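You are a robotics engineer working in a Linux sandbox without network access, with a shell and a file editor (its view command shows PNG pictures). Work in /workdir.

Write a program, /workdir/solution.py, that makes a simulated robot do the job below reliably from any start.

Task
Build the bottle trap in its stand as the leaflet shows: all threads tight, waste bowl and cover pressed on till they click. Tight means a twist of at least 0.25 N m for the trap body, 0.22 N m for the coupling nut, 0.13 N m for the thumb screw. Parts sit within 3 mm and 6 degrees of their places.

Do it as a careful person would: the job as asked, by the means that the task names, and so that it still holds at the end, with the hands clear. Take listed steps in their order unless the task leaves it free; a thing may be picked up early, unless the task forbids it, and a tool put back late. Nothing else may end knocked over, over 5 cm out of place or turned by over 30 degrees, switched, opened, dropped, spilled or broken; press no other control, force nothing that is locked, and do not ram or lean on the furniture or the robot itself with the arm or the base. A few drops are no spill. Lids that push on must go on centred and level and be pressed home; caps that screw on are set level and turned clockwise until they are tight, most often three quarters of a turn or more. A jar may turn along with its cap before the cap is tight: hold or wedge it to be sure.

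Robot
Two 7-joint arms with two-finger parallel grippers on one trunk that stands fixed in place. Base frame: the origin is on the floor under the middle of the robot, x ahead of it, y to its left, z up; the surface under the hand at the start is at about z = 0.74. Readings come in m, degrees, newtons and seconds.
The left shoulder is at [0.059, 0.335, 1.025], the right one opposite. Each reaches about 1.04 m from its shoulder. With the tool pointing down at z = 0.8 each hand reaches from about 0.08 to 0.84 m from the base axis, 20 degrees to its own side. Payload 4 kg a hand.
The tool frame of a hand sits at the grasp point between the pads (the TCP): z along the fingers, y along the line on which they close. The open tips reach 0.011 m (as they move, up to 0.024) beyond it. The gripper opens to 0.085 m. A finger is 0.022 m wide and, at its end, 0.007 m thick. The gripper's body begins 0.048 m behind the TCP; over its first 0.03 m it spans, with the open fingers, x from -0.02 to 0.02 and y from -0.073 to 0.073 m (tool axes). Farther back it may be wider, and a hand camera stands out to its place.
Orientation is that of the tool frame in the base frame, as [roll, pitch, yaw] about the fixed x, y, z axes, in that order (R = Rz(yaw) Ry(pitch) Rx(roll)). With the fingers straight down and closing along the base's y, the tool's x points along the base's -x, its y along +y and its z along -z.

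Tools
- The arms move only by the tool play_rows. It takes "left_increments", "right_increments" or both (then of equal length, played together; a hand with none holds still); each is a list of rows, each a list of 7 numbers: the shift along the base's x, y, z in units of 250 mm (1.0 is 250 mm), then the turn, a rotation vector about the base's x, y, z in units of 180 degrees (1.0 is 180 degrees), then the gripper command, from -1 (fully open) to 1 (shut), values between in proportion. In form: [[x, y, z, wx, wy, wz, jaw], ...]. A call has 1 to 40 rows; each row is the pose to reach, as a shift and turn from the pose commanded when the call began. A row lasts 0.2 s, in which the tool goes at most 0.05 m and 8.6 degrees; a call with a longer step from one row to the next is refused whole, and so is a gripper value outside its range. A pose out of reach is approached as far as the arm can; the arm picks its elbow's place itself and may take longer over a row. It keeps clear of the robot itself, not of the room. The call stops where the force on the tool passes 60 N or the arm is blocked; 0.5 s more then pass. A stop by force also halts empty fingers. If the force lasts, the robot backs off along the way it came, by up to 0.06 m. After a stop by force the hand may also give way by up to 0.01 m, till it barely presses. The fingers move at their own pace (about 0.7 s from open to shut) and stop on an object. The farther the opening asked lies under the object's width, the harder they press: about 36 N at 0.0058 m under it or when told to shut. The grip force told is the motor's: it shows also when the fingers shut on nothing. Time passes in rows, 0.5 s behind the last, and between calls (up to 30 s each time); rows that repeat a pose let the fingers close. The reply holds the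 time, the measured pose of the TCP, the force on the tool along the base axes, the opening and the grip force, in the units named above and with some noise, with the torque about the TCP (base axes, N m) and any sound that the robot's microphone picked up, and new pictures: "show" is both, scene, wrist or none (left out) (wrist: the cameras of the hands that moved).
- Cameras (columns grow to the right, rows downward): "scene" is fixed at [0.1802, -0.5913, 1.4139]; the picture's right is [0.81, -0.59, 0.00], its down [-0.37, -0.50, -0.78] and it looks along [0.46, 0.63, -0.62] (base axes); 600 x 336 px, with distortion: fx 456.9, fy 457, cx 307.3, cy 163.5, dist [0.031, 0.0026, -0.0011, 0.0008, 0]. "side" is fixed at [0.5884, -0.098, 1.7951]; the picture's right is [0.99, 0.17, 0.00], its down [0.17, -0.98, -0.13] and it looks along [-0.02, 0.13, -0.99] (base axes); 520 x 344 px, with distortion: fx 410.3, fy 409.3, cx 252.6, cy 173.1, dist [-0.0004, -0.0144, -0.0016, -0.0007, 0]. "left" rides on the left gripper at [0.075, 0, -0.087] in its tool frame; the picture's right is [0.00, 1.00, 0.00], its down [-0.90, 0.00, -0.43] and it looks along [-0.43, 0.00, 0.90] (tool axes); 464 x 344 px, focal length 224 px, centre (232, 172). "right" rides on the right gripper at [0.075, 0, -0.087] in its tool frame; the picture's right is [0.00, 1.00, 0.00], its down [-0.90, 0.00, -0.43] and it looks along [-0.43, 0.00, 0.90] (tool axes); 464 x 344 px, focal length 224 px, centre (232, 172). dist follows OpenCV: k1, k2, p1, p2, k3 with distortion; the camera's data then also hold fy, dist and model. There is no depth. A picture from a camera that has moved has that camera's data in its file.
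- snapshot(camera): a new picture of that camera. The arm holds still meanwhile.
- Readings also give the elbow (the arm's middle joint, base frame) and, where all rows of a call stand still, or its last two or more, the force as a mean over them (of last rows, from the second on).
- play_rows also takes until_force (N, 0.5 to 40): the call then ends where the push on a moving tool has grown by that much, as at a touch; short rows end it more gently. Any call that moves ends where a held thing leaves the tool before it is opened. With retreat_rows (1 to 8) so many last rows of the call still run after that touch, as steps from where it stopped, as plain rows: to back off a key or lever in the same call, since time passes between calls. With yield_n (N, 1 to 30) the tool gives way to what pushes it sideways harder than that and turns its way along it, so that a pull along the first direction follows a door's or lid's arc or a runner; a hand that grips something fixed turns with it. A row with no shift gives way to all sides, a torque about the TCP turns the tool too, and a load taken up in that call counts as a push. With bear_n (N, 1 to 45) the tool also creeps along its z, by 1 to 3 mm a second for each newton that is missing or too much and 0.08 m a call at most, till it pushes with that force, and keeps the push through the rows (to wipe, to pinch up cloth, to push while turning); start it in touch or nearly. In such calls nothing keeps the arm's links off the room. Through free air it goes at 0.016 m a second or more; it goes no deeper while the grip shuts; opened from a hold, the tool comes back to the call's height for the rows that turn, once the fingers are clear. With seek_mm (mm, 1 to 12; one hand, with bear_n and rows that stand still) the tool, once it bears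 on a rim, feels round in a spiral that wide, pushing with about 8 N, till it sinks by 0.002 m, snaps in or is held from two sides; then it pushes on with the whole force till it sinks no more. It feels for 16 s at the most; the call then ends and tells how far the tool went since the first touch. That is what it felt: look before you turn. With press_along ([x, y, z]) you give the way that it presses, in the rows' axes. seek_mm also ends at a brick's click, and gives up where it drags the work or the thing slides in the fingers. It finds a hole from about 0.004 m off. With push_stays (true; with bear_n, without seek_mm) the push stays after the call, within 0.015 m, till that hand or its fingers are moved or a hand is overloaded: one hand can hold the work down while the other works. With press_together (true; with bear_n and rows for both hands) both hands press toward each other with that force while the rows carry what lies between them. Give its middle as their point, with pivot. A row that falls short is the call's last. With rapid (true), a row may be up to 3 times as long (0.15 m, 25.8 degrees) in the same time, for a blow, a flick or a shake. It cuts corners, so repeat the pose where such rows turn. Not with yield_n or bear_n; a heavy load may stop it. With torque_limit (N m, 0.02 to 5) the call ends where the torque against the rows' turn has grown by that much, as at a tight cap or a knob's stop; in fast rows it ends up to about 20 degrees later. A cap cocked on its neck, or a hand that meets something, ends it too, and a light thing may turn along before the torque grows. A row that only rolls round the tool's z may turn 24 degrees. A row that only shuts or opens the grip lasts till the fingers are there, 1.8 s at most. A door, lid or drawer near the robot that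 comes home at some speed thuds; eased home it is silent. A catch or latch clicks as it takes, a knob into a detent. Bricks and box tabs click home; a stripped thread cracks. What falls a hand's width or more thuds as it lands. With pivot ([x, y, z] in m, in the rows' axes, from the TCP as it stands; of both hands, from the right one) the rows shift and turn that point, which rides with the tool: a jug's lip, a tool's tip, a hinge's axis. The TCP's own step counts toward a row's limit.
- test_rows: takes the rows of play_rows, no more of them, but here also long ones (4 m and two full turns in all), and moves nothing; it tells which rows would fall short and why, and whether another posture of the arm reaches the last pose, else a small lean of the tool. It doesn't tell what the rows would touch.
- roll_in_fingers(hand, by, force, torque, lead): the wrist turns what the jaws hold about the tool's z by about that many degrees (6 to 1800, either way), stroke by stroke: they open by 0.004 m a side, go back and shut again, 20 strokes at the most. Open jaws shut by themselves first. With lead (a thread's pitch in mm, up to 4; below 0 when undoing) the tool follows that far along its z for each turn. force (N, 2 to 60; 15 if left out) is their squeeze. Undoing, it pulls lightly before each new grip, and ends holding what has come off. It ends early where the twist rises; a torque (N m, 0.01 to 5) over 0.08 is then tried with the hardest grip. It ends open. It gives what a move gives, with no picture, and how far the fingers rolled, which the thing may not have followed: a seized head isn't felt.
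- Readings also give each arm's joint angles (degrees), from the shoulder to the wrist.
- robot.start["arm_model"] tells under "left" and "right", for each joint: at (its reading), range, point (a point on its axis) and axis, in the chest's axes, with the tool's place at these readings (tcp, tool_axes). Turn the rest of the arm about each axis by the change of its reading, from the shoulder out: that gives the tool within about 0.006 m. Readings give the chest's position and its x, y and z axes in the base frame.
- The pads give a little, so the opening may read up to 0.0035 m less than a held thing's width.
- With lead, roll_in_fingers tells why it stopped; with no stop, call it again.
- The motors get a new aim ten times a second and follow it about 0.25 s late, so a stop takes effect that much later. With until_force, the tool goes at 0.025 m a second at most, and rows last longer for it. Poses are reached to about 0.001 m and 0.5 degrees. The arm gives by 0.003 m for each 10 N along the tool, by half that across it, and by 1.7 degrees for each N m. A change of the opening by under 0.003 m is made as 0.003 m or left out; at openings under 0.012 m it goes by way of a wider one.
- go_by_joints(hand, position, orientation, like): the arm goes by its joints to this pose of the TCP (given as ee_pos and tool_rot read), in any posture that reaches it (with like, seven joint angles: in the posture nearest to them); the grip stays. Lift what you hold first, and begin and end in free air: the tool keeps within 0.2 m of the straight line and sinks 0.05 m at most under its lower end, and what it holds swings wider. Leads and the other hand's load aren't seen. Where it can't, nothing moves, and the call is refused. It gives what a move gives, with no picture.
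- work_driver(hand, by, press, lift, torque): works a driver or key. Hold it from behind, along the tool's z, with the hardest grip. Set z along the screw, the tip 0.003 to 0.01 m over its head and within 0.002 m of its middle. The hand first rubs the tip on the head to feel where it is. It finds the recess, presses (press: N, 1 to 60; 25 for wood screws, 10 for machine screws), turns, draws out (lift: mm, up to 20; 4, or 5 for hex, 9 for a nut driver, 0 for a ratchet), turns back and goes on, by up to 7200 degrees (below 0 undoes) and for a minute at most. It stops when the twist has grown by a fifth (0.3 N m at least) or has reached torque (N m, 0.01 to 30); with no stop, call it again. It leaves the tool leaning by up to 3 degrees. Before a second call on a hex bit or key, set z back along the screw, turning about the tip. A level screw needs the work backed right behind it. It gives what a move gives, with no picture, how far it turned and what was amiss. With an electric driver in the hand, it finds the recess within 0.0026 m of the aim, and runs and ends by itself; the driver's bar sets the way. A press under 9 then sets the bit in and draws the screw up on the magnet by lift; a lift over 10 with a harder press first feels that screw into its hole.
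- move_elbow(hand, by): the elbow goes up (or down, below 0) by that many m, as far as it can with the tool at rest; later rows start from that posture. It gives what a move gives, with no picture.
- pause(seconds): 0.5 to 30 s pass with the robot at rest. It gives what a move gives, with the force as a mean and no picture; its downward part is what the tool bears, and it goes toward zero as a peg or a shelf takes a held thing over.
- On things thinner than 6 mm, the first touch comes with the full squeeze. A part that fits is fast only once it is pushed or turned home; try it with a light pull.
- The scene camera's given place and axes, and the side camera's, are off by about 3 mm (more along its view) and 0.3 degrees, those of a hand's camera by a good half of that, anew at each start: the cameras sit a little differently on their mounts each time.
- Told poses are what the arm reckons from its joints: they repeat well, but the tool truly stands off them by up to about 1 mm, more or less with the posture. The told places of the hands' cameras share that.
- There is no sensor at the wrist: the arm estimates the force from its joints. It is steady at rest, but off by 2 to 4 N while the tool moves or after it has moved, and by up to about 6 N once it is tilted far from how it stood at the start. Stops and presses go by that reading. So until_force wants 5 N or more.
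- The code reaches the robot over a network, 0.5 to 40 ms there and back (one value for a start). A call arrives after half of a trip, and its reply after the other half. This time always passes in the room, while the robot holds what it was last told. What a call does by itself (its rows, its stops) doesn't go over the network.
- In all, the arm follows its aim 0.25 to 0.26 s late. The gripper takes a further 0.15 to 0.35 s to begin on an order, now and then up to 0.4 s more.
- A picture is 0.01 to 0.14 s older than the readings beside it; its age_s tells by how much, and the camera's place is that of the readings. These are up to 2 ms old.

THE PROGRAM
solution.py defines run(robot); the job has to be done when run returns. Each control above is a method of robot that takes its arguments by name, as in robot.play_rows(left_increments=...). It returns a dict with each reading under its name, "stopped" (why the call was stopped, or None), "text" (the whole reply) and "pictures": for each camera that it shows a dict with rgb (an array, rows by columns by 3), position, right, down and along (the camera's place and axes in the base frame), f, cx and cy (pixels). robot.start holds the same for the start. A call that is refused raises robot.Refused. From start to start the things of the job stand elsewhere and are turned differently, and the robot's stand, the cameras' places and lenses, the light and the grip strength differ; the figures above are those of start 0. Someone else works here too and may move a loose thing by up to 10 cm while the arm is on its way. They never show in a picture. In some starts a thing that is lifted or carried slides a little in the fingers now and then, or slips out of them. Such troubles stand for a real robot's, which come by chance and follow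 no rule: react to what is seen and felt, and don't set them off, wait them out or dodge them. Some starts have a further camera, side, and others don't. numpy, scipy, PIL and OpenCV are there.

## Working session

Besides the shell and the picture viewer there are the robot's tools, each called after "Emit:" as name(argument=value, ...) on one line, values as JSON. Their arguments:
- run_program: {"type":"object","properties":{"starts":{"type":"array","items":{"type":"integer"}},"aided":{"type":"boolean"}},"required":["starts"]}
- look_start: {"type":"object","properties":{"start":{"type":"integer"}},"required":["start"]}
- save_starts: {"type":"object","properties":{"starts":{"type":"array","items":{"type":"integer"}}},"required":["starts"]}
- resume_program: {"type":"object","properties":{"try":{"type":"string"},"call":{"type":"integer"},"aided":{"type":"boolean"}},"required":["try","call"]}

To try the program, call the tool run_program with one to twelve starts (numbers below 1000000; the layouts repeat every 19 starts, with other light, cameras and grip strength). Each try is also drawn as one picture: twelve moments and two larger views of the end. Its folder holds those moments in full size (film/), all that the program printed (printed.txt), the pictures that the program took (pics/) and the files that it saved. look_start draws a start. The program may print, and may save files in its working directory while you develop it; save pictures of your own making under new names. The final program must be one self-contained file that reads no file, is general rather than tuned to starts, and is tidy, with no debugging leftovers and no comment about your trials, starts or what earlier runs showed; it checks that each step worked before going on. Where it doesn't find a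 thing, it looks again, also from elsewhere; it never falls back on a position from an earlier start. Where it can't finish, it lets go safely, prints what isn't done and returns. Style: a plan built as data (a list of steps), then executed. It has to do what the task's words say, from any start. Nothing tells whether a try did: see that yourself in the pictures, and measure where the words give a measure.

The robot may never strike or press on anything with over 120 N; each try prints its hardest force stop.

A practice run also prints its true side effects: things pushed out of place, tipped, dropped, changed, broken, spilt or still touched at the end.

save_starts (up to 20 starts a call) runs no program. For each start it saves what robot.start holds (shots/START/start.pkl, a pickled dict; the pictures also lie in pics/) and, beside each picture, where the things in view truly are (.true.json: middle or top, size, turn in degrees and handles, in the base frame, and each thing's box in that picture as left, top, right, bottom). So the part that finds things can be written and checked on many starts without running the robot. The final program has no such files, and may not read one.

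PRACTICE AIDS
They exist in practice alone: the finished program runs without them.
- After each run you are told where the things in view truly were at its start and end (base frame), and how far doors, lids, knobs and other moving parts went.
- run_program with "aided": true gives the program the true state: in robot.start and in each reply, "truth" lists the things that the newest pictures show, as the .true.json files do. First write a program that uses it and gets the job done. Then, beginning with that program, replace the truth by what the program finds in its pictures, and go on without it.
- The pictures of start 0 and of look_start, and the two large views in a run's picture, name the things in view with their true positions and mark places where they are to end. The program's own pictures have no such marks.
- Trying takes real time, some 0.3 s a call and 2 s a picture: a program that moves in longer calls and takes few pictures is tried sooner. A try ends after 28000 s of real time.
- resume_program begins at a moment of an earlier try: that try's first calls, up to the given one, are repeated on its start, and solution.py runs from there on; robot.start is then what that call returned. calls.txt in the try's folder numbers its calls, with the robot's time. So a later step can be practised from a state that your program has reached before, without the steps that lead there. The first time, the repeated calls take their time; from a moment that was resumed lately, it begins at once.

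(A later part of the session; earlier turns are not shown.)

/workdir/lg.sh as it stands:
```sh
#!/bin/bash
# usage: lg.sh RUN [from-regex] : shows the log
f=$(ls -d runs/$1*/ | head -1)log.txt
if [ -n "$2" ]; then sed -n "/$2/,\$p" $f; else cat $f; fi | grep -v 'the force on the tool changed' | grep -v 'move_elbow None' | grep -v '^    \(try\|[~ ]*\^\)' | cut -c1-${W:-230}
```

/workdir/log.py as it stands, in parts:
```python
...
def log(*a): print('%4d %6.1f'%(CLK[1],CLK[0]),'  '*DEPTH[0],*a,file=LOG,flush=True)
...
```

Emit:
run_program(starts=[1,3,4,5,6,9], aided=true)

```text
start 1: the program ran to its end; ended at 1561 s after 967 calls; force stops 0; side effects: none; picture: runs/055_start1/film.png
truly, at the start (base frame, m): trap cup middle [0.459, -0.011, 0.785], turned -23.0 degrees; hair sieve middle [0.491, 0.117, 0.78], turned 179.0 degrees; cup seal middle [0.641, 0.131, 0.765], turned -90.0 degrees; dip pipe middle [0.547, 0.255, 0.819], turned 146.0 degrees; pipe washer middle [0.461, 0.221, 0.766], turned -90.0 degrees; slip ring middle [0.461, 0.306, 0.765], turned -90.0 degrees; waste gasket middle [0.551, -0.129, 0.765], turned -90.0 degrees; fibre washer middle [0.641, -0.129, 0.765], turned -90.0 degrees; waste strainer middle [0.487, -0.256, 0.765], turned -54.0 degrees; trap body middle [0.641, 0.241, 0.794], turned 90.0 degrees; coupling nut middle [0.641, 0.339, 0.77], turned 60.0 degrees; waste bowl middle [0.461, -0.129, 0.78], turned -90.0 degrees; thumb screw middle [0.662, -0.206, 0.765], turned 86.0 degrees; waste cover middle [0.632, -0.294, 0.765], turned -53.0 degrees; trap stand middle [0.586, 0.001, 0.773], turned -90.0 degrees; trap parts board middle [0.546, 0.001, 0.759], turned -90.0 degrees
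truly, at the end (base frame, m): trap cup middle [0.586, 0.001, 0.805], turned -152.0 degrees; hair sieve middle [0.586, 0.001, 0.819], turned 178.0 degrees; cup seal middle [0.641, 0.131, 0.765], turned -90.0 degrees; dip pipe middle [0.535, 0.276, 0.819], turned -135.0 degrees; pipe washer middle [0.461, 0.221, 0.766], turned -90.0 degrees; slip ring middle [0.461, 0.306, 0.765], turned -90.0 degrees; waste gasket middle [0.551, -0.129, 0.765], turned -90.0 degrees; fibre washer middle [0.641, -0.129, 0.765], turned -90.0 degrees; waste strainer middle [0.487, -0.256, 0.765], turned -54.0 degrees; trap body middle [0.429, 0.14, 0.794], turned -93.0 degrees; coupling nut middle [0.621, 0.306, 0.77], turned 59.0 degrees; waste bowl middle [0.461, -0.129, 0.78], turned -90.0 degrees; thumb screw middle [0.66, -0.206, 0.765], turned 169.0 degrees; waste cover middle [0.632, -0.294, 0.765], turned -53.0 degrees; brown mailer left front ear middle [0.42, -0.561, 0.741], turned to -0.0 degrees (shut 90.0, open 0.0); brown mailer left inner wall middle [0.509, -0.483, 0.741], turned to 0.0 degrees (shut 90.0, open 0.0)
truly, parts that move: brown mailer left inner wall turns from 90 (shut) to 0 (open) degrees: 0 at the start, 0 to 0 on the way, 0 at the end; brown mailer left front ear turns from 90 (shut) to 0 (open) degrees: -0 at the start, -0 to -0 on the way, -0 at the end
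Stopped: no hand can get at the cup seal. Not done: place the cup seal, place the trap body, screw the trap body, place the dip pipe, place the pipe washer, place the slip ring, place the coupling nut, screw the coupling nut, place the waste bowl, press the waste bowl, place the waste gasket, place the fibre washer, place the waste strainer, place the thumb screw, screw the thumb screw, place the waste cover, press the waste cover

start 3: the program ran to its end; ended at 2310 s after 1703 calls; force stops 0; side effects: none; picture: runs/055_start3/film.png
truly, at the start (base frame, m): trap cup middle [0.511, 0.081, 0.785], turned -90.0 degrees; hair sieve middle [0.586, 0.11, 0.78], turned -15.0 degrees; cup seal middle [0.691, 0.081, 0.765], turned -90.0 degrees; dip pipe middle [0.601, 0.171, 0.819], turned -90.0 degrees; pipe washer middle [0.511, 0.171, 0.766], turned -90.0 degrees; slip ring middle [0.511, 0.256, 0.765], turned -90.0 degrees; waste gasket middle [0.601, -0.179, 0.765], turned -90.0 degrees; fibre washer middle [0.691, -0.179, 0.765], turned -90.0 degrees; waste strainer middle [0.526, -0.265, 0.765], turned -136.0 degrees; trap body middle [0.679, 0.189, 0.781], turned -93.0 degrees; coupling nut middle [0.686, 0.299, 0.77], turned -109.0 degrees; waste bowl middle [0.685, -0.343, 0.78], turned 93.0 degrees; thumb screw middle [0.53, -0.153, 0.765], turned -88.0 degrees; waste cover middle [0.537, -0.365, 0.765], turned -23.0 degrees; trap stand middle [0.636, -0.049, 0.773], turned -90.0 degrees; trap parts board middle [0.596, -0.049, 0.759], turned -90.0 degrees
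truly, at the end (base frame, m): trap cup middle [0.637, -0.048, 0.805], turned -152.0 degrees; hair sieve middle [0.638, -0.048, 0.819], turned -33.0 degrees; cup seal middle [0.637, -0.047, 0.818], turned -109.0 degrees; dip pipe middle [0.637, -0.048, 0.888], turned -104.0 degrees; pipe washer middle [0.637, -0.048, 0.903], turned -152.0 degrees; slip ring middle [0.637, -0.048, 0.909], turned -65.0 degrees; waste gasket middle [0.637, -0.048, 0.976], turned -104.0 degrees; fibre washer middle [0.637, -0.048, 0.981], turned -135.0 degrees; waste strainer middle [0.637, -0.048, 0.976], turned -120.0 degrees; trap body middle [0.638, -0.068, 0.859], turned -88.0 degrees; coupling nut middle [0.637, -0.048, 0.901], turned -153.0 degrees; waste bowl middle [0.637, -0.048, 0.958], turned 123.0 degrees; thumb screw middle [0.645, -0.046, 0.987], turned -165.0 degrees; waste cover middle [0.596, -0.318, 0.765], turned 156.0 degrees; brown mailer left front ear middle [0.47, -0.611, 0.741], turned to -0.0 degrees (shut 90.0, open 0.0); brown mailer left inner wall middle [0.559, -0.533, 0.741], turned to 0.0 degrees (shut 90.0, open 0.0)
truly, parts that move: brown mailer left inner wall turns from 90 (shut) to 0 (open) degrees: 0 at the start, 0 to 0 on the way, 0 at the end; brown mailer left front ear turns from 90 (shut) to 0 (open) degrees: -0 at the start, -0 to -0 on the way, -0 at the end
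Stopped: no hand can get at the thumb screw. Not done: place the thumb screw, screw the thumb screw, place the waste cover, press the waste cover

start 4: the program ran to its end; ended at 1746 s after 1352 calls; force stops 0; side effects: none; picture: runs/055_start4/film.png
truly, at the start (base frame, m): trap cup middle [0.511, 0.081, 0.785], turned -90.0 degrees; hair sieve middle [0.601, 0.081, 0.78], turned -90.0 degrees; cup seal middle [0.691, 0.081, 0.765], turned -90.0 degrees; dip pipe middle [0.601, 0.171, 0.819], turned -90.0 degrees; pipe washer middle [0.511, 0.171, 0.766], turned -90.0 degrees; slip ring middle [0.511, 0.256, 0.765], turned -90.0 degrees; waste gasket middle [0.601, -0.179, 0.765], turned -90.0 degrees; fibre washer middle [0.691, -0.179, 0.765], turned -90.0 degrees; waste strainer middle [0.68, -0.364, 0.765], turned 157.0 degrees; trap body middle [0.693, 0.241, 0.781], turned 77.0 degrees; coupling nut middle [0.595, 0.3, 0.77], turned -111.0 degrees; waste bowl middle [0.704, -0.263, 0.78], turned -169.0 degrees; thumb screw middle [0.64, -0.25, 0.765], turned 5.0 degrees; waste cover middle [0.51, -0.073, 0.765], turned 152.0 degrees; trap stand middle [0.636, -0.049, 0.773], turned -90.0 degrees; trap parts board middle [0.596, -0.049, 0.759], turned -90.0 degrees
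truly, at the end (base frame, m): trap cup middle [0.636, -0.048, 0.805], turned -93.0 degrees; hair sieve middle [0.636, -0.048, 0.819], turned -106.0 degrees; cup seal middle [0.636, -0.047, 0.818], turned -83.0 degrees; dip pipe middle [0.636, -0.047, 0.888], turned -113.0 degrees; pipe washer middle [0.636, -0.047, 0.903], turned -94.0 degrees; slip ring middle [0.636, -0.048, 0.909], turned -67.0 degrees; waste gasket middle [0.636, -0.047, 0.976], turned -90.0 degrees; fibre washer middle [0.636, -0.047, 0.981], turned -146.0 degrees; waste strainer middle [0.635, -0.047, 0.976], turned 170.0 degrees; trap body middle [0.637, -0.068, 0.859], turned -89.0 degrees; coupling nut middle [0.636, -0.048, 0.901], turned -157.0 degrees; waste bowl middle [0.636, -0.047, 0.958], turned -139.0 degrees; thumb screw middle [0.636, -0.047, 0.979], turned -132.0 degrees; waste cover middle [0.636, -0.047, 0.999], turned -134.0 degrees; brown mailer left front ear middle [0.47, -0.611, 0.741], turned to -0.0 degrees (shut 90.0, open 0.0); brown mailer left inner wall middle [0.559, -0.533, 0.741], turned to 0.0 degrees (shut 90.0, open 0.0)
truly, parts that move: brown mailer left inner wall turns from 90 (shut) to 0 (open) degrees: 0 at the start, 0 to 0 on the way, 0 at the end; brown mailer left front ear turns from 90 (shut) to 0 (open) degrees: -0 at the start, -0 to -0 on the way, -0 at the end
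The bottle trap is built.

start 5: the program ran to its end; ended at 1925 s after 1538 calls; force stops 0; side effects: none; picture: runs/055_start5/film.png
truly, at the start (base frame, m): trap cup middle [0.51, -0.166, 0.785], turned 88.0 degrees; hair sieve middle [0.71, 0.284, 0.78], turned -87.0 degrees; cup seal middle [0.691, 0.081, 0.765], turned -90.0 degrees; dip pipe middle [0.625, 0.203, 0.819], turned -100.0 degrees; pipe washer middle [0.511, 0.171, 0.766], turned -90.0 degrees; slip ring middle [0.511, 0.256, 0.765], turned -90.0 degrees; waste gasket middle [0.601, -0.179, 0.765], turned -90.0 degrees; fibre washer middle [0.691, -0.179, 0.765], turned -90.0 degrees; waste strainer middle [0.511, -0.269, 0.765], turned -90.0 degrees; trap body middle [0.748, 0.163, 0.775], turned -180.0 degrees; coupling nut middle [0.523, 0.08, 0.77], turned 165.0 degrees; waste bowl middle [0.507, -0.086, 0.78], turned -82.0 degrees; thumb screw middle [0.561, -0.326, 0.765], turned -47.0 degrees; waste cover middle [0.688, -0.307, 0.765], turned -170.0 degrees; fudge box middle [0.646, -0.462, 0.749], turned -3.0 degrees; trap parts board middle [0.596, -0.049, 0.759], turned -90.0 degrees
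truly, at the end (base frame, m): trap cup middle [0.636, -0.048, 0.805], turned 27.0 degrees; hair sieve middle [0.636, -0.049, 0.819], turned -120.0 degrees; cup seal middle [0.636, -0.049, 0.818], turned -105.0 degrees; dip pipe middle [0.636, -0.049, 0.888], turned -116.0 degrees; pipe washer middle [0.636, -0.049, 0.903], turned -138.0 degrees; slip ring middle [0.636, -0.049, 0.909], turned -64.0 degrees; waste gasket middle [0.636, -0.049, 0.976], turned -109.0 degrees; fibre washer middle [0.636, -0.048, 0.981], turned -150.0 degrees; waste strainer middle [0.636, -0.049, 0.976], turned -97.0 degrees; trap body middle [0.637, -0.069, 0.859], turned -88.0 degrees; coupling nut middle [0.636, -0.048, 0.901], turned 136.0 degrees; waste bowl middle [0.636, -0.049, 0.958], turned -70.0 degrees; thumb screw middle [0.636, -0.049, 0.979], turned 127.0 degrees; waste cover middle [0.636, -0.049, 0.999], turned -139.0 degrees; brown mailer left front ear middle [0.47, -0.611, 0.741], turned to -0.0 degrees (shut 90.0, open 0.0); brown mailer left inner wall middle [0.559, -0.533, 0.741], turned to 0.0 degrees (shut 90.0, open 0.0)
truly, parts that move: brown mailer left inner wall turns from 90 (shut) to 0 (open) degrees: 0 at the start, 0 to 0 on the way, 0 at the end; brown mailer left front ear turns from 90 (shut) to 0 (open) degrees: -0 at the start, -0 to -0 on the way, -0 at the end
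The bottle trap is built.

start 6: the program ran to its end; ended at 1859 s after 1495 calls; force stops 0; side effects: none; picture: runs/055_start6/film.png
truly, at the start (base frame, m): trap cup middle [0.47, 0.108, 0.785], turned -178.0 degrees; hair sieve middle [0.485, 0.178, 0.78], turned -89.0 degrees; cup seal middle [0.641, 0.181, 0.765], turned -90.0 degrees; dip pipe middle [0.551, 0.271, 0.819], turned -90.0 degrees; pipe washer middle [0.461, 0.271, 0.766], turned -90.0 degrees; slip ring middle [0.461, 0.356, 0.765], turned -90.0 degrees; waste gasket middle [0.551, -0.079, 0.765], turned -90.0 degrees; fibre washer middle [0.641, -0.079, 0.765], turned -90.0 degrees; waste strainer middle [0.453, -0.262, 0.765], turned 142.0 degrees; trap body middle [0.678, 0.332, 0.78], turned -40.0 degrees; coupling nut middle [0.545, 0.341, 0.77], turned -105.0 degrees; waste bowl middle [0.461, -0.079, 0.78], turned -90.0 degrees; thumb screw middle [0.483, -0.021, 0.765], turned 23.0 degrees; waste cover middle [0.652, -0.206, 0.765], turned -124.0 degrees; trap stand middle [0.586, 0.051, 0.773], turned -90.0 degrees; trap parts board middle [0.546, 0.051, 0.759], turned -90.0 degrees
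truly, at the end (base frame, m): trap cup middle [0.587, 0.05, 0.805], turned -152.0 degrees; hair sieve middle [0.586, 0.05, 0.819], turned -108.0 degrees; cup seal middle [0.586, 0.05, 0.818], turned -100.0 degrees; dip pipe middle [0.587, 0.05, 0.888], turned -115.0 degrees; pipe washer middle [0.587, 0.05, 0.903], turned -104.0 degrees; slip ring middle [0.587, 0.05, 0.909], turned -66.0 degrees; waste gasket middle [0.587, 0.05, 0.976], turned -77.0 degrees; fibre washer middle [0.587, 0.05, 0.981], turned -145.0 degrees; waste strainer middle [0.587, 0.051, 0.976], turned 140.0 degrees; trap body middle [0.587, 0.03, 0.859], turned -89.0 degrees; coupling nut middle [0.587, 0.05, 0.901], turned -127.0 degrees; waste bowl middle [0.587, 0.05, 0.958], turned -73.0 degrees; thumb screw middle [0.587, 0.05, 0.979], turned 178.0 degrees; waste cover middle [0.587, 0.05, 0.999], turned -82.0 degrees; brown mailer left front ear middle [0.42, -0.511, 0.741], turned to -0.0 degrees (shut 90.0, open 0.0); brown mailer left inner wall middle [0.509, -0.433, 0.741], turned to 0.0 degrees (shut 90.0, open 0.0)
truly, parts that move: brown mailer left front ear turns from 90 (shut) to 0 (open) degrees: -0 at the start, -0 to -0 on the way, -0 at the end; brown mailer left inner wall turns from 90 (shut) to 0 (open) degrees: 0 at the start, 0 to 0 on the way, 0 at the end; brown mailer left wall top turns from 90 (shut) to 0 (open) degrees: 0 at the start, 0 to 0 on the way, 0 at the end
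The bottle trap is built.

start 9: the program ran to its end; ended at 1352 s after 1034 calls; force stops 0; side effects: none; picture: runs/055_start9/film.png
truly, at the start (base frame, m): trap cup middle [0.461, 0.131, 0.785], turned -90.0 degrees; hair sieve middle [0.454, 0.034, 0.78], turned -23.0 degrees; cup seal middle [0.641, 0.131, 0.765], turned -90.0 degrees; dip pipe middle [0.63, 0.334, 0.819], turned 134.0 degrees; pipe washer middle [0.461, 0.221, 0.766], turned -90.0 degrees; slip ring middle [0.461, 0.306, 0.765], turned -90.0 degrees; waste gasket middle [0.551, -0.129, 0.765], turned -90.0 degrees; fibre washer middle [0.641, -0.129, 0.765], turned -90.0 degrees; waste strainer middle [0.477, -0.217, 0.765], turned 134.0 degrees; trap body middle [0.641, 0.241, 0.794], turned 90.0 degrees; coupling nut middle [0.551, 0.306, 0.77], turned -90.0 degrees; waste bowl middle [0.459, -0.087, 0.78], turned -21.0 degrees; thumb screw middle [0.586, -0.302, 0.765], turned -118.0 degrees; waste cover middle [0.652, -0.279, 0.765], turned 11.0 degrees; trap stand middle [0.586, 0.001, 0.773], turned -90.0 degrees; trap parts board middle [0.546, 0.001, 0.759], turned -90.0 degrees
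truly, at the end (base frame, m): trap cup middle [0.587, 0.002, 0.805], turned -153.0 degrees; hair sieve middle [0.587, 0.001, 0.819], turned -26.0 degrees; cup seal middle [0.587, 0.002, 0.818], turned -97.0 degrees; dip pipe middle [0.587, 0.002, 0.888], turned 98.0 degrees; pipe washer middle [0.587, 0.002, 0.903], turned -115.0 degrees; slip ring middle [0.588, 0.001, 0.909], turned 175.0 degrees; waste gasket middle [0.587, 0.001, 0.976], turned -90.0 degrees; fibre washer middle [0.588, 0.002, 0.981], turned -136.0 degrees; waste strainer middle [0.587, 0.002, 0.976], turned 149.0 degrees; trap body middle [0.587, -0.018, 0.859], turned -89.0 degrees; coupling nut middle [0.587, 0.002, 0.901], turned -137.0 degrees; waste bowl middle [0.587, 0.002, 0.958], turned -22.0 degrees; thumb screw middle [0.587, 0.002, 0.985], turned -155.0 degrees; waste cover middle [0.652, -0.279, 0.765], turned 11.0 degrees; brown mailer left front ear middle [0.419, -0.561, 0.741], turned to -0.0 degrees (shut 90.0, open 0.0); brown mailer left inner wall middle [0.508, -0.483, 0.741], turned to 0.0 degrees (shut 90.0, open 0.0)
truly, parts that move: brown mailer left inner wall turns from 90 (shut) to 0 (open) degrees: 0 at the start, 0 to 0 on the way, 0 at the end; brown mailer left front ear turns from 90 (shut) to 0 (open) degrees: -0 at the start, -0 to -0 on the way, -0 at the end
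Stopped: the waste strainer is not where it was. Not done: screw the thumb screw, place the waste cover, press the waste cover
```

```bash
cd /workdir; cat > sm.sh <<'E'
#!/bin/bash
# usage: sm.sh RUN : troubles of each start
for d in runs/$1_start*; do echo "== $d: $(tail -1 $d/calls.txt | cut -d' ' -f1,2) | $(tail -1 $d/printed.txt | cut -c1-150)"; grep -a '####\|relocate\|SHORT\|Traceback' $d/log.txt | cut -c1-${W:-130} | head -${N:-14}; done
E
chmod +x sm.sh; ./sm.sh 055; ls -l --time-style=full-iso runs/055*/log.txt | cut -c30-
```

```text
== runs/055_start1: 967 1560.6 | Stopped: no hand can get at the cup seal. Not done: place the cup seal, place the trap body, screw the trap body, place the dip pipe, place the pipe w
 168  243.6    relocate ('cup seal', {})
 168  243.6    relocate ('trap body', {})
 211  322.8    relocate ('cup seal', {})
 211  322.8    relocate ('dip pipe', {})
 250  395.2    relocate ('cup seal', {})
 250  395.2    relocate ('trap body', {})
 294  465.0    relocate ('cup seal', {})
 294  465.0    relocate ('trap body', {})
 332  536.0    relocate ('cup seal', {})
 332  536.0    relocate ('trap body', {})
 375  609.6    relocate ('cup seal', {})
 375  609.6    relocate ('trap body', {})
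 419  687.7  recover #### Trouble('no hand can get at the cup seal')
 422  701.2    relocate ('cup seal', {})
== runs/055_start3: 1703 2310.2 | Stopped: no hand can get at the thumb screw. Not done: place the thumb screw, screw the thumb screw, place the waste cover, press the waste cover
 182  268.4  recover #### Misplaced('the cup seal does not sit right')
 212  316.2    relocate ('trap body', {'upright': True})
 212  316.2    relocate ('trap body', {})
 258  391.8    relocate ('trap body', {'upright': True})
 540  778.6  recover #### Trouble('the fingers missed the pipe washer')
1013 1334.2    relocate ('thumb screw', {})
1115 1479.5  recover #### Misplaced('the thumb screw does not sit right')
1118 1486.2    relocate ('thumb screw', {})
1118 1486.2    relocate ('waste cover', {})
1139 1521.8  recover #### Trouble('moved: waste cover')
1153 1541.2    relocate ('thumb screw', {})
1153 1541.2    relocate ('waste cover', {})
1198 1600.6    relocate ('thumb screw', {})
1198 1600.6    relocate ('waste cover', {})
== runs/055_start4: 1352 1746.1 | The bottle trap is built.
 202  282.4  recover #### Misplaced('the cup seal does not sit right')
 233  329.6    relocate ('trap body', {'upright': True})
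 908 1179.1    relocate ('thumb screw', {})
== runs/055_start5: 1538 1924.8 | The bottle trap is built.
 179  265.5  recover #### Misplaced('the cup seal does not sit right')
 205  312.1    relocate ('trap body', {'upright': True})
1228 1578.4  recover #### Trouble('the thumb screw is not tight')
== runs/055_start6: 1495 1859.3 | The bottle trap is built.
 180  258.1  recover #### Misplaced('the cup seal does not sit right')
 210  304.4    relocate ('trap body', {'upright': True})
 230  336.7  recover #### Trouble('the fingers missed the trap body')
 249  362.9    relocate ('trap body', {'upright': True})
 815 1061.6  recover #### Misplaced('the waste gasket does not sit right')
 990 1282.3  recover #### TowerMoved('the waste strainer is not where it was')
1418 1774.0  recover #### Trouble('the waste cover does not go in')
== runs/055_start9: 1034 1351.9 | Stopped: the waste strainer is not where it was. Not done: screw the thumb screw, place the waste cover, press the waste cover
 179  253.1  recover #### Misplaced('the cup seal does not sit right')
 858 1093.8    relocate ('thumb screw', {})
 967 1243.3  recover #### TowerMoved('the waste strainer is not where it was')
 985 1272.8  recover #### TowerMoved('the stand is not to be seen')
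1004 1302.0  recover #### TowerMoved('the stand is not to be seen')
1 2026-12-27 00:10:08.817571574 +0000 runs/055_start1/log.txt
3 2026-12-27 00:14:44.527308707 +0000 runs/055_start3/log.txt
6 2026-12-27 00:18:23.441424156 +0000 runs/055_start4/log.txt
2 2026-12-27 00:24:04.105691228 +0000 runs/055_start5/log.txt
7 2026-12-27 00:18:09.221365765 +0000 runs/055_start6/log.txt
3 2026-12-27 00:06:06.517511437 +0000 runs/055_start9/log.txt
```

```bash
cd /workdir; W=185 ./lg.sh 055_start4 '==== thumb screw' | grep -v confirm | head -70
```

```text
 908 1179.1  place ==== thumb screw
 908 1179.1    relocate ('thumb screw', {})
 908 1179.1      pick thumb screw right pitch 105 w 18 cost 4.8 posture [ 0.65 72.1  47.08] -> [  0.68  81.8  -29.74]
 925 1197.7        grip: r [ 655.6 -265.4  784.9] F[ 0.  -0.2  1.4] T[0.17 0.22 0.09] w 18.0 g 37
 930 1205.1      check_held: in hand [ 5.   0.4 19.2] axis [-55.35  -0.    14.81] | [ 669.1 -305.4 1016.7] yaw 128.5 tilt 93.4 TRUE [ 653. -318.] yaw 137.0 tilt 94 z [1.002, 1.028]
 932 1210.1      feel: True r [ 667.7 -304.6  784.7] F[-1.3  1.2  2. ] T[-0.08 -0.05  0.35] w 18.0 g 36 goal [ 667.5 -304.5  780.7] foot 764.9
 932 1210.1      let_go  part [ 667.8 -304.9  764.9] yaw 128.6 tilt 90.0
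 934 1212.2      search ['thumb screw']
 948 1233.5      search: [('thumb screw', '[ 667.1 -302.6  764.9] yaw 129.0 tilt 90.0', 'TRUE [ 650. -316.] yaw 127.0 tilt 90 z [0.753, 0.777]')]
 948 1233.5    pick thumb screw right pitch 40 w 18 cost 3.0 posture [ 0.42 43.85 19.2 ] -> [  0.5   28.77 -56.54]
 966 1254.4      grip: r [ 631.4 -331.5  782.5] F[ 0.6 -1.4  1.9] T[0.09 0.5  0.2 ] w 17.6 g 36
 973 1268.2    check_held: in hand [-18.3  -0.2  49.2] axis [ 36.77  -0.22 -43.94] | [597.6 -86.4 997.1] yaw -44.8 tilt 0.3 TRUE [598. -86.] yaw -102.0 tilt 1 z [1.0, 1.044]
 973 1268.2    find_tower: shown 0.22 stand 0.78 yaw 0.1/-90.0 | waste strainer 0.70 [636.  -47.6 966.8] yaw 30.0 tilt 0.0 TRUE [637. -47.] yaw -173.0 tilt 0 z [0.967, 0.986]
 979 1275.9    feel: False r [ 624.4  -60.7 1009.6] F[ 2.7 -1.3  5.2] T[-0.02  0.66  0.36] w 17.6 g 37 goal [ 624.   -60.3 1009.1] foot 960.1
 979 1275.9    let_go  part [636.6 -48.  960.1] yaw -44.8 tilt 0.3
 996 1298.6      find_tower: shown 0.63 stand 0.82 yaw 0.1/-90.0 | waste strainer 0.56 [635.9 -48.1 967. ] yaw 30.0 tilt 0.0 TRUE [636. -48.] yaw -172.0 tilt 0 z [0.967, 0.986]
 996 1298.6    examine: True 0.68/0.69 [635.9 -48.1 963.6] yaw -44.8 tilt 0.0 TRUE [637. -47.] yaw -102.0 tilt 0 z [0.964, 1.007]
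 996 1298.6  screw ==== thumb screw
1002 1312.6    find_tower: shown 0.16 stand 0.82 yaw 0.1/-90.0 | waste strainer 0.48 [635.  -48.5 966.8] yaw 30.0 tilt 0.0 TRUE [636. -48.] yaw -172.0 tilt 0 z [0.967, 0.986]
1015 1337.4    find_tower: shown 0.43 stand 0.69 yaw 0.1/-90.0 | thumb screw 0.68 [634.2 -48.1 963.6] yaw -44.8 tilt 0.0 TRUE [635. -47.] yaw -102.0 tilt 0 z [0.964, 1.007]
1028 1353.6    stroke: twist 0.00 left 1890 r [ 634.6  -47.9 1017.3] F[-0.1  0.4  0.4] T[0.   0.19 0.11] w 27.6 g 0 yaw -108.0
1041 1372.9    stroke: twist 0.00 left 1620 r [ 634.4  -47.8 1016. ] F[-0.2  0.  -0.3] T[ 0.19 -0.03  0.04] w 27.6 g 0 yaw -109.5
1054 1392.1    stroke: twist 0.00 left 1350 r [ 635.2  -47.8 1015.2] F[-0.5 -0.2 -0.1] T[0.11 0.04 0.08] w 27.6 g 0 yaw -108.0
1067 1411.2    stroke: twist 0.00 left 1080 r [ 634.3  -48.2 1014.5] F[-0.5  1.6  1. ] T[-0.12  0.11  0.23] w 27.6 g 0 yaw -109.5
1080 1430.9    stroke: twist 0.00 left 810 r [ 635.3  -46.  1014.4] F[-0.1  0.9  0.1] T[0.   0.12 0.04] w 27.6 g 0 yaw -108.5
1093 1450.5    stroke: twist 0.00 left 540 r [ 634.3  -47.4 1013.1] F[-2.6 -0.4  1.8] T[ 0.29 -0.26  0.15] w 27.6 g 0 yaw -108.3
1106 1469.6    stroke: twist 0.00 left 270 r [ 635.8  -47.1 1013.4] F[-0.2 -1.6  0.6] T[0.22 0.19 0.13] w 27.6 g 0 yaw -108.6
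1119 1490.8      ! play_rows stopped in row 15 (right hand): the torque grew by the amount asked; the commanded pose is now the measured on
1132 1504.4    stroke: twist 0.08 left 11 r [ 634.6  -47.3 1011.9] F[-0.2  0.   2.1] T[0.09 0.13 0.14] w 27.6 g 0 yaw -97.1
1144 1520.0      ! play_rows stopped in row 7 (right hand): the torque grew by the amount asked; the commanded pose is now the measured one
1157 1533.7    stroke: twist 0.14 left 0 r [ 634.1  -46.9 1010.9] F[ 0.4 -0.4  0.7] T[0.23 0.14 0.23] w 27.6 g 0 yaw 132.1
1168 1547.3      ! play_rows stopped in row 18 (right hand): the torque grew by the amount asked; the commanded pose is now the measured on
1181 1561.1    stroke: twist 0.10 left 0 r [ 634.4  -47.6 1010.3] F[1.1 0.7 1.3] T[0.18 0.28 0.14] w 27.6 g 0 yaw 105.7
1193 1571.2      ! play_rows stopped in row 2 (right hand): the torque grew by the amount asked; the commanded pose is now the measured one
1206 1585.0    stroke: twist 0.09 left 0 r [ 633.7  -46.9 1011.1] F[-0.7  1.1 -0.2] T[-0.03  0.11  0.14] w 27.6 g 0 yaw 146.1
1225 1614.0    stroke: twist 0.28 left 0 r [ 633.8  -48.7 1009.9] F[2.4 0.3 3.9] T[0.04 0.38 0.12] w 27.6 g 0 yaw 57.6
1237 1627.3      ! play_rows stopped in row 7 (right hand): the torque grew by the amount asked; the commanded pose is now the measured one
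1250 1640.9    stroke: twist 0.09 left 0 r [ 634.8  -47.1 1010.9] F[ 0.1 -0.8  0.2] T[0.11 0.14 0.17] w 27.6 g 0 yaw 134.4
1262 1651.0      ! play_rows stopped in row 3 (right hand): the torque grew by the amount asked; the commanded pose is now the measured one
1275 1664.9    stroke: twist 0.19 left 0 r [ 634.3  -46.9 1010.7] F[0.1 0.9 2.8] T[0.04 0.15 0.26] w 27.6 g 0 yaw 141.0
1278 1668.6  place ==== waste cover
1278 1668.6    pick waste cover right pitch 0 w 58 cost 4.4 posture [ 0.53 44.49 74.97] -> [ 0.71 98.52 -3.64]
1304 1697.6      grip: r [508.9 -73.6 785.6] F[2.  0.  3.7] T[0.23 0.38 0.13] w 57.6 g 37
1309 1704.4    check_held: in hand [-0.2  0.2 29.1] axis [ -0.13  -0.21 -57.3 ] | [ 585.9  -76.6 1013.2] yaw 75.3 tilt 0.1 TRUE [587. -76.] yaw -133.0 tilt 1 z [1.012, 1.032]
1309 1704.4    find_tower: shown 0.39 stand 0.78 yaw 0.1/-91.0 | thumb screw 0.73 [635.  -48.1 957.6] yaw 74.3 tilt 0.0 TRUE [636. -47.] yaw -132.0 tilt 0 z [0.958, 1.001]
1319 1713.9    feel: False r [ 635.1  -47.5 1020.3] F[-0.2  0.8  6.7] T[0.03 0.14 0.08] w 57.6 g 36 goal [ 635.2  -47.9 1015.9] foot 991.2
1319 1713.9    let_go  part [634.8 -47.5 991.2] yaw 75.2 tilt 0.3
1324 1717.7    inspect: True 0.61 [635.2 -47.4 991.8] yaw 75.2 tilt 0.2 vs [635.  -48.1 990.8] TRUE [636. -47.] yaw -134.0 tilt 0 z [0.991, 1.01]
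1324 1717.7  press ==== waste cover
1327 1719.5    find_tower: shown 0.61 stand 0.74 yaw 0.1/-91.0 | waste cover 0.61 [634.9 -47.8 990.8] yaw 75.2 tilt 0.0 TRUE [636. -47.] yaw -134.0 tilt 0 z [0.991, 1.01]
1346 1738.0    ! play_rows None heard: snap
1352 1746.1  settle [0.2 1.  0.7 1.2 1.  0.4 0.6 0.6 0.6 0.6 1.2 0.5 0.3 0.3 0.8 0.6 0.7 0.9 0.5 0.3 0.9 0.4 0.5 0.4 1.1 0.9 0.2 0.3 0.1 0.4 0.4 0.2 0.3 0.3 0.5 0.1 0.3 0.6 0.8 0.5 0.3 
 0.6 0.3 0.6 0.8 0.1 0.1 0.3 0.3 0.6 0.3 0.3 0.3 0.2 0.7 0.6 0.8 0.5 0.6 0.9 0.5 0.2 0.3 0.3 0.1 0.6 0.1 0.8 0.9 0.6 0.3 1.8]
```

```bash
cd /workdir; W=185 ./lg.sh 055_start1 | sed -n '18,62p' | grep -v 'confirm\|let_go'
```

```text
      slip ring      0.49 [460.9 312.  756.1] yaw 0.0 tilt 0.0 TRUE [461. 306.] yaw -90.0 tilt 0 z [0.763, 0.768]
      cup seal       0.40 [646.4 129.1 754.2] yaw 0.8 tilt 2.8 TRUE [641. 131.] yaw -90.0 tilt 0 z [0.763, 0.768]
 stand [583.8  -1.1 755.8] yaw -0.0 tilt 0.0TRUE [586.   1.] yaw -90.0 tilt 0 z [0.756, 0.79]
  44  114.5  place ==== trap cup
  44  114.5    pick trap cup right pitch 0 w 52 cost 3.5 posture [ 0.52 47.8   1.59] -> [ 0.63 65.67  2.59]
  68  142.4      grip: r [456.2 -14.  820. ] F[ 1.1 -1.6  1. ] T[0.14 0.23 0.13] w 51.7 g 34
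  72  147.1    check_held: in hand [ 0.2 -0.2 64.9] axis [  0.4   -0.12 -57.3 ] | [535.7 -27.8 801.4] yaw 118.0 tilt 0.2 TRUE [538. -25.] yaw -31.0 tilt 0 z [0.802, 0.86]
  72  147.1    find_tower: shown 0.76 stand 0.81 yaw 0.1/-90.0 | stand 0.81 [584.1  -1.3 755.8] yaw 0.1 tilt 0.0 TRUE [586.   1.] yaw -90.0 tilt 0 z [0.756, 0.79]
  82  157.8    feel: True r [583.2  -0.8 851.3] F[ 0.7 -2.   1.5] T[0.1  0.23 0.04] w 51.7 g 34 goal [583.4  -1.3 836.7] foot 786.4
  87  161.2    check_held: in hand [ 0.2  0.4 64.9] axis [  0.47  -0.09 -57.3 ] | [535.3  24.5 802.2] yaw 119.5 tilt 0.3 TRUE [538.  27.] yaw -88.0 tilt 0 z [0.803, 0.861]
  87  161.2    find_tower: shown 0.76 stand 0.82 yaw 0.1/-90.0 | stand 0.82 [584.3  -1.8 755.8] yaw 0.1 tilt 0.0 TRUE [586.   1.] yaw -90.0 tilt 0 z [0.756, 0.79]
  97  171.8    feel: True r [583.9  -0.2 851.7] F[0.1 0.3 2. ] T[-0.25  0.25  0.1 ] w 51.7 g 34 goal [584.5  -1.1 836.6] foot 786.9
 102  175.2    check_held: in hand [ 0.3  0.1 64.8] axis [  0.38  -0.07 -57.3 ] | [581.9  51.8 801.6] yaw 61.8 tilt 0.3 TRUE [584.  54.] yaw -148.0 tilt 1 z [0.802, 0.861]
 102  175.2    find_tower: shown 0.78 stand 0.80 yaw 0.2/-90.0 | stand 0.80 [584.1  -2.1 755.8] yaw 0.2 tilt 0.0 TRUE [586.   1.] yaw -90.0 tilt 0 z [0.756, 0.79]
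 112  184.8    feel: True r [583.9  -0.  851.6] F[ 3.2 -0.4  1.2] T[0.07 0.34 0.08] w 51.7 g 35 goal [584.   -1.4 836.6] foot 786.8
 121  193.3    feel: False r [584.   -0.5 840.2] F[0.8 0.2 6.9] T[-0.16  0.64  0.13] w 51.7 g 34 goal [584.1  -1.4 836.6] foot 775.4
 126  197.1    inspect: True 0.71 [583.9  -1.4 776. ] yaw 56.3 tilt 0.3 vs [584.1  -2.1 775.8] TRUE [586.   1.] yaw -152.0 tilt 0 z [0.776, 0.834]
 126  197.1  place ==== hair sieve
 126  197.1    pick hair sieve left pitch 0 w 45 cost 3.4 posture [ 0.49 44.28  2.44] -> [ 0.64 68.31 -2.89]
 149  222.4      grip: l [496.6 117.2 818.5] F[-2.1  0.  -0.6] T[-0.12 -0.28 -0.07] w 44.3 g 35
 153  227.2    check_held: in hand [-0.5  0.3 62.5] axis [  0.34   0.01 -57.3 ] | [536.6  24.5 846.3] yaw 0.2 tilt 0.2 TRUE [531.  24.] yaw 179.0 tilt 0 z [0.846, 0.895]
 153  227.2    find_tower: shown 0.69 stand 0.73 yaw -0.1/-90.0 | trap cup 0.77 [591.5   1.5 775.7] yaw 57.1 tilt 0.0 TRUE [586.   1.] yaw -152.0 tilt 0 z [0.776, 0.834]
 163  239.5    feel: False l [592.3   1.5 857. ] F[-1.4  1.6  6. ] T[ 0.08  0.29 -0.04] w 44.3 g 35 goal [591.7   1.8 853.2] foot 794.6
 168  243.6    inspect: True 0.73 [591.6   1.8 794.5] yaw 0.1 tilt 0.7 vs [591.5   1.5 794.8] TRUE [586.   1.] yaw 178.0 tilt 0 z [0.795, 0.844]
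 168  243.6  place ==== cup seal
 168  243.6    relocate ('cup seal', {})
 168  243.6    relocate ('trap body', {})
 168  243.6      pick trap body left pitch 0 w 42 cost 3.2 posture [ 0.61 62.5  14.06] -> [ 0.46 44.39  0.36]
 190  290.9        grip: l [646.4 222.8 845. ] F[ 0.   1.  -0.6] T[-0.35 -0.06 -0.14] w 42.0 g 35
 194  296.3      check_held: in hand [ 0.2  0.3 89.1] axis [ -0.01   0.11 -57.3 ] | [463.3 148.9 903.1] yaw 95.1 tilt 0.3 TRUE [458. 148.] yaw 91.0 tilt 0 z [0.903, 0.98]
 196  301.2      feel: True l [463.7 149.8 844.9] F[1.  1.6 1.1] T[-0.14  0.17 -0.14] w 42.0 g 35 goal [463.  149.4 841.3] foot 755.8
 198  303.3      search ['trap body']
 211  322.8      search: [('trap body', '[456.9 147.9 755.6] yaw 84.8 tilt 0.2', 'TRUE [458. 149.] yaw 91.0 tilt 0 z [0.756, 0.832]')]
 211  322.8    relocate ('cup seal', {})
 211  322.8    relocate ('dip pipe', {})
 211  322.8      pick dip pipe left pitch 0 w 32 cost 3.1 posture [ 0.52 54.4  -8.48] -> [ 0.51 53.47 -6.21]
```

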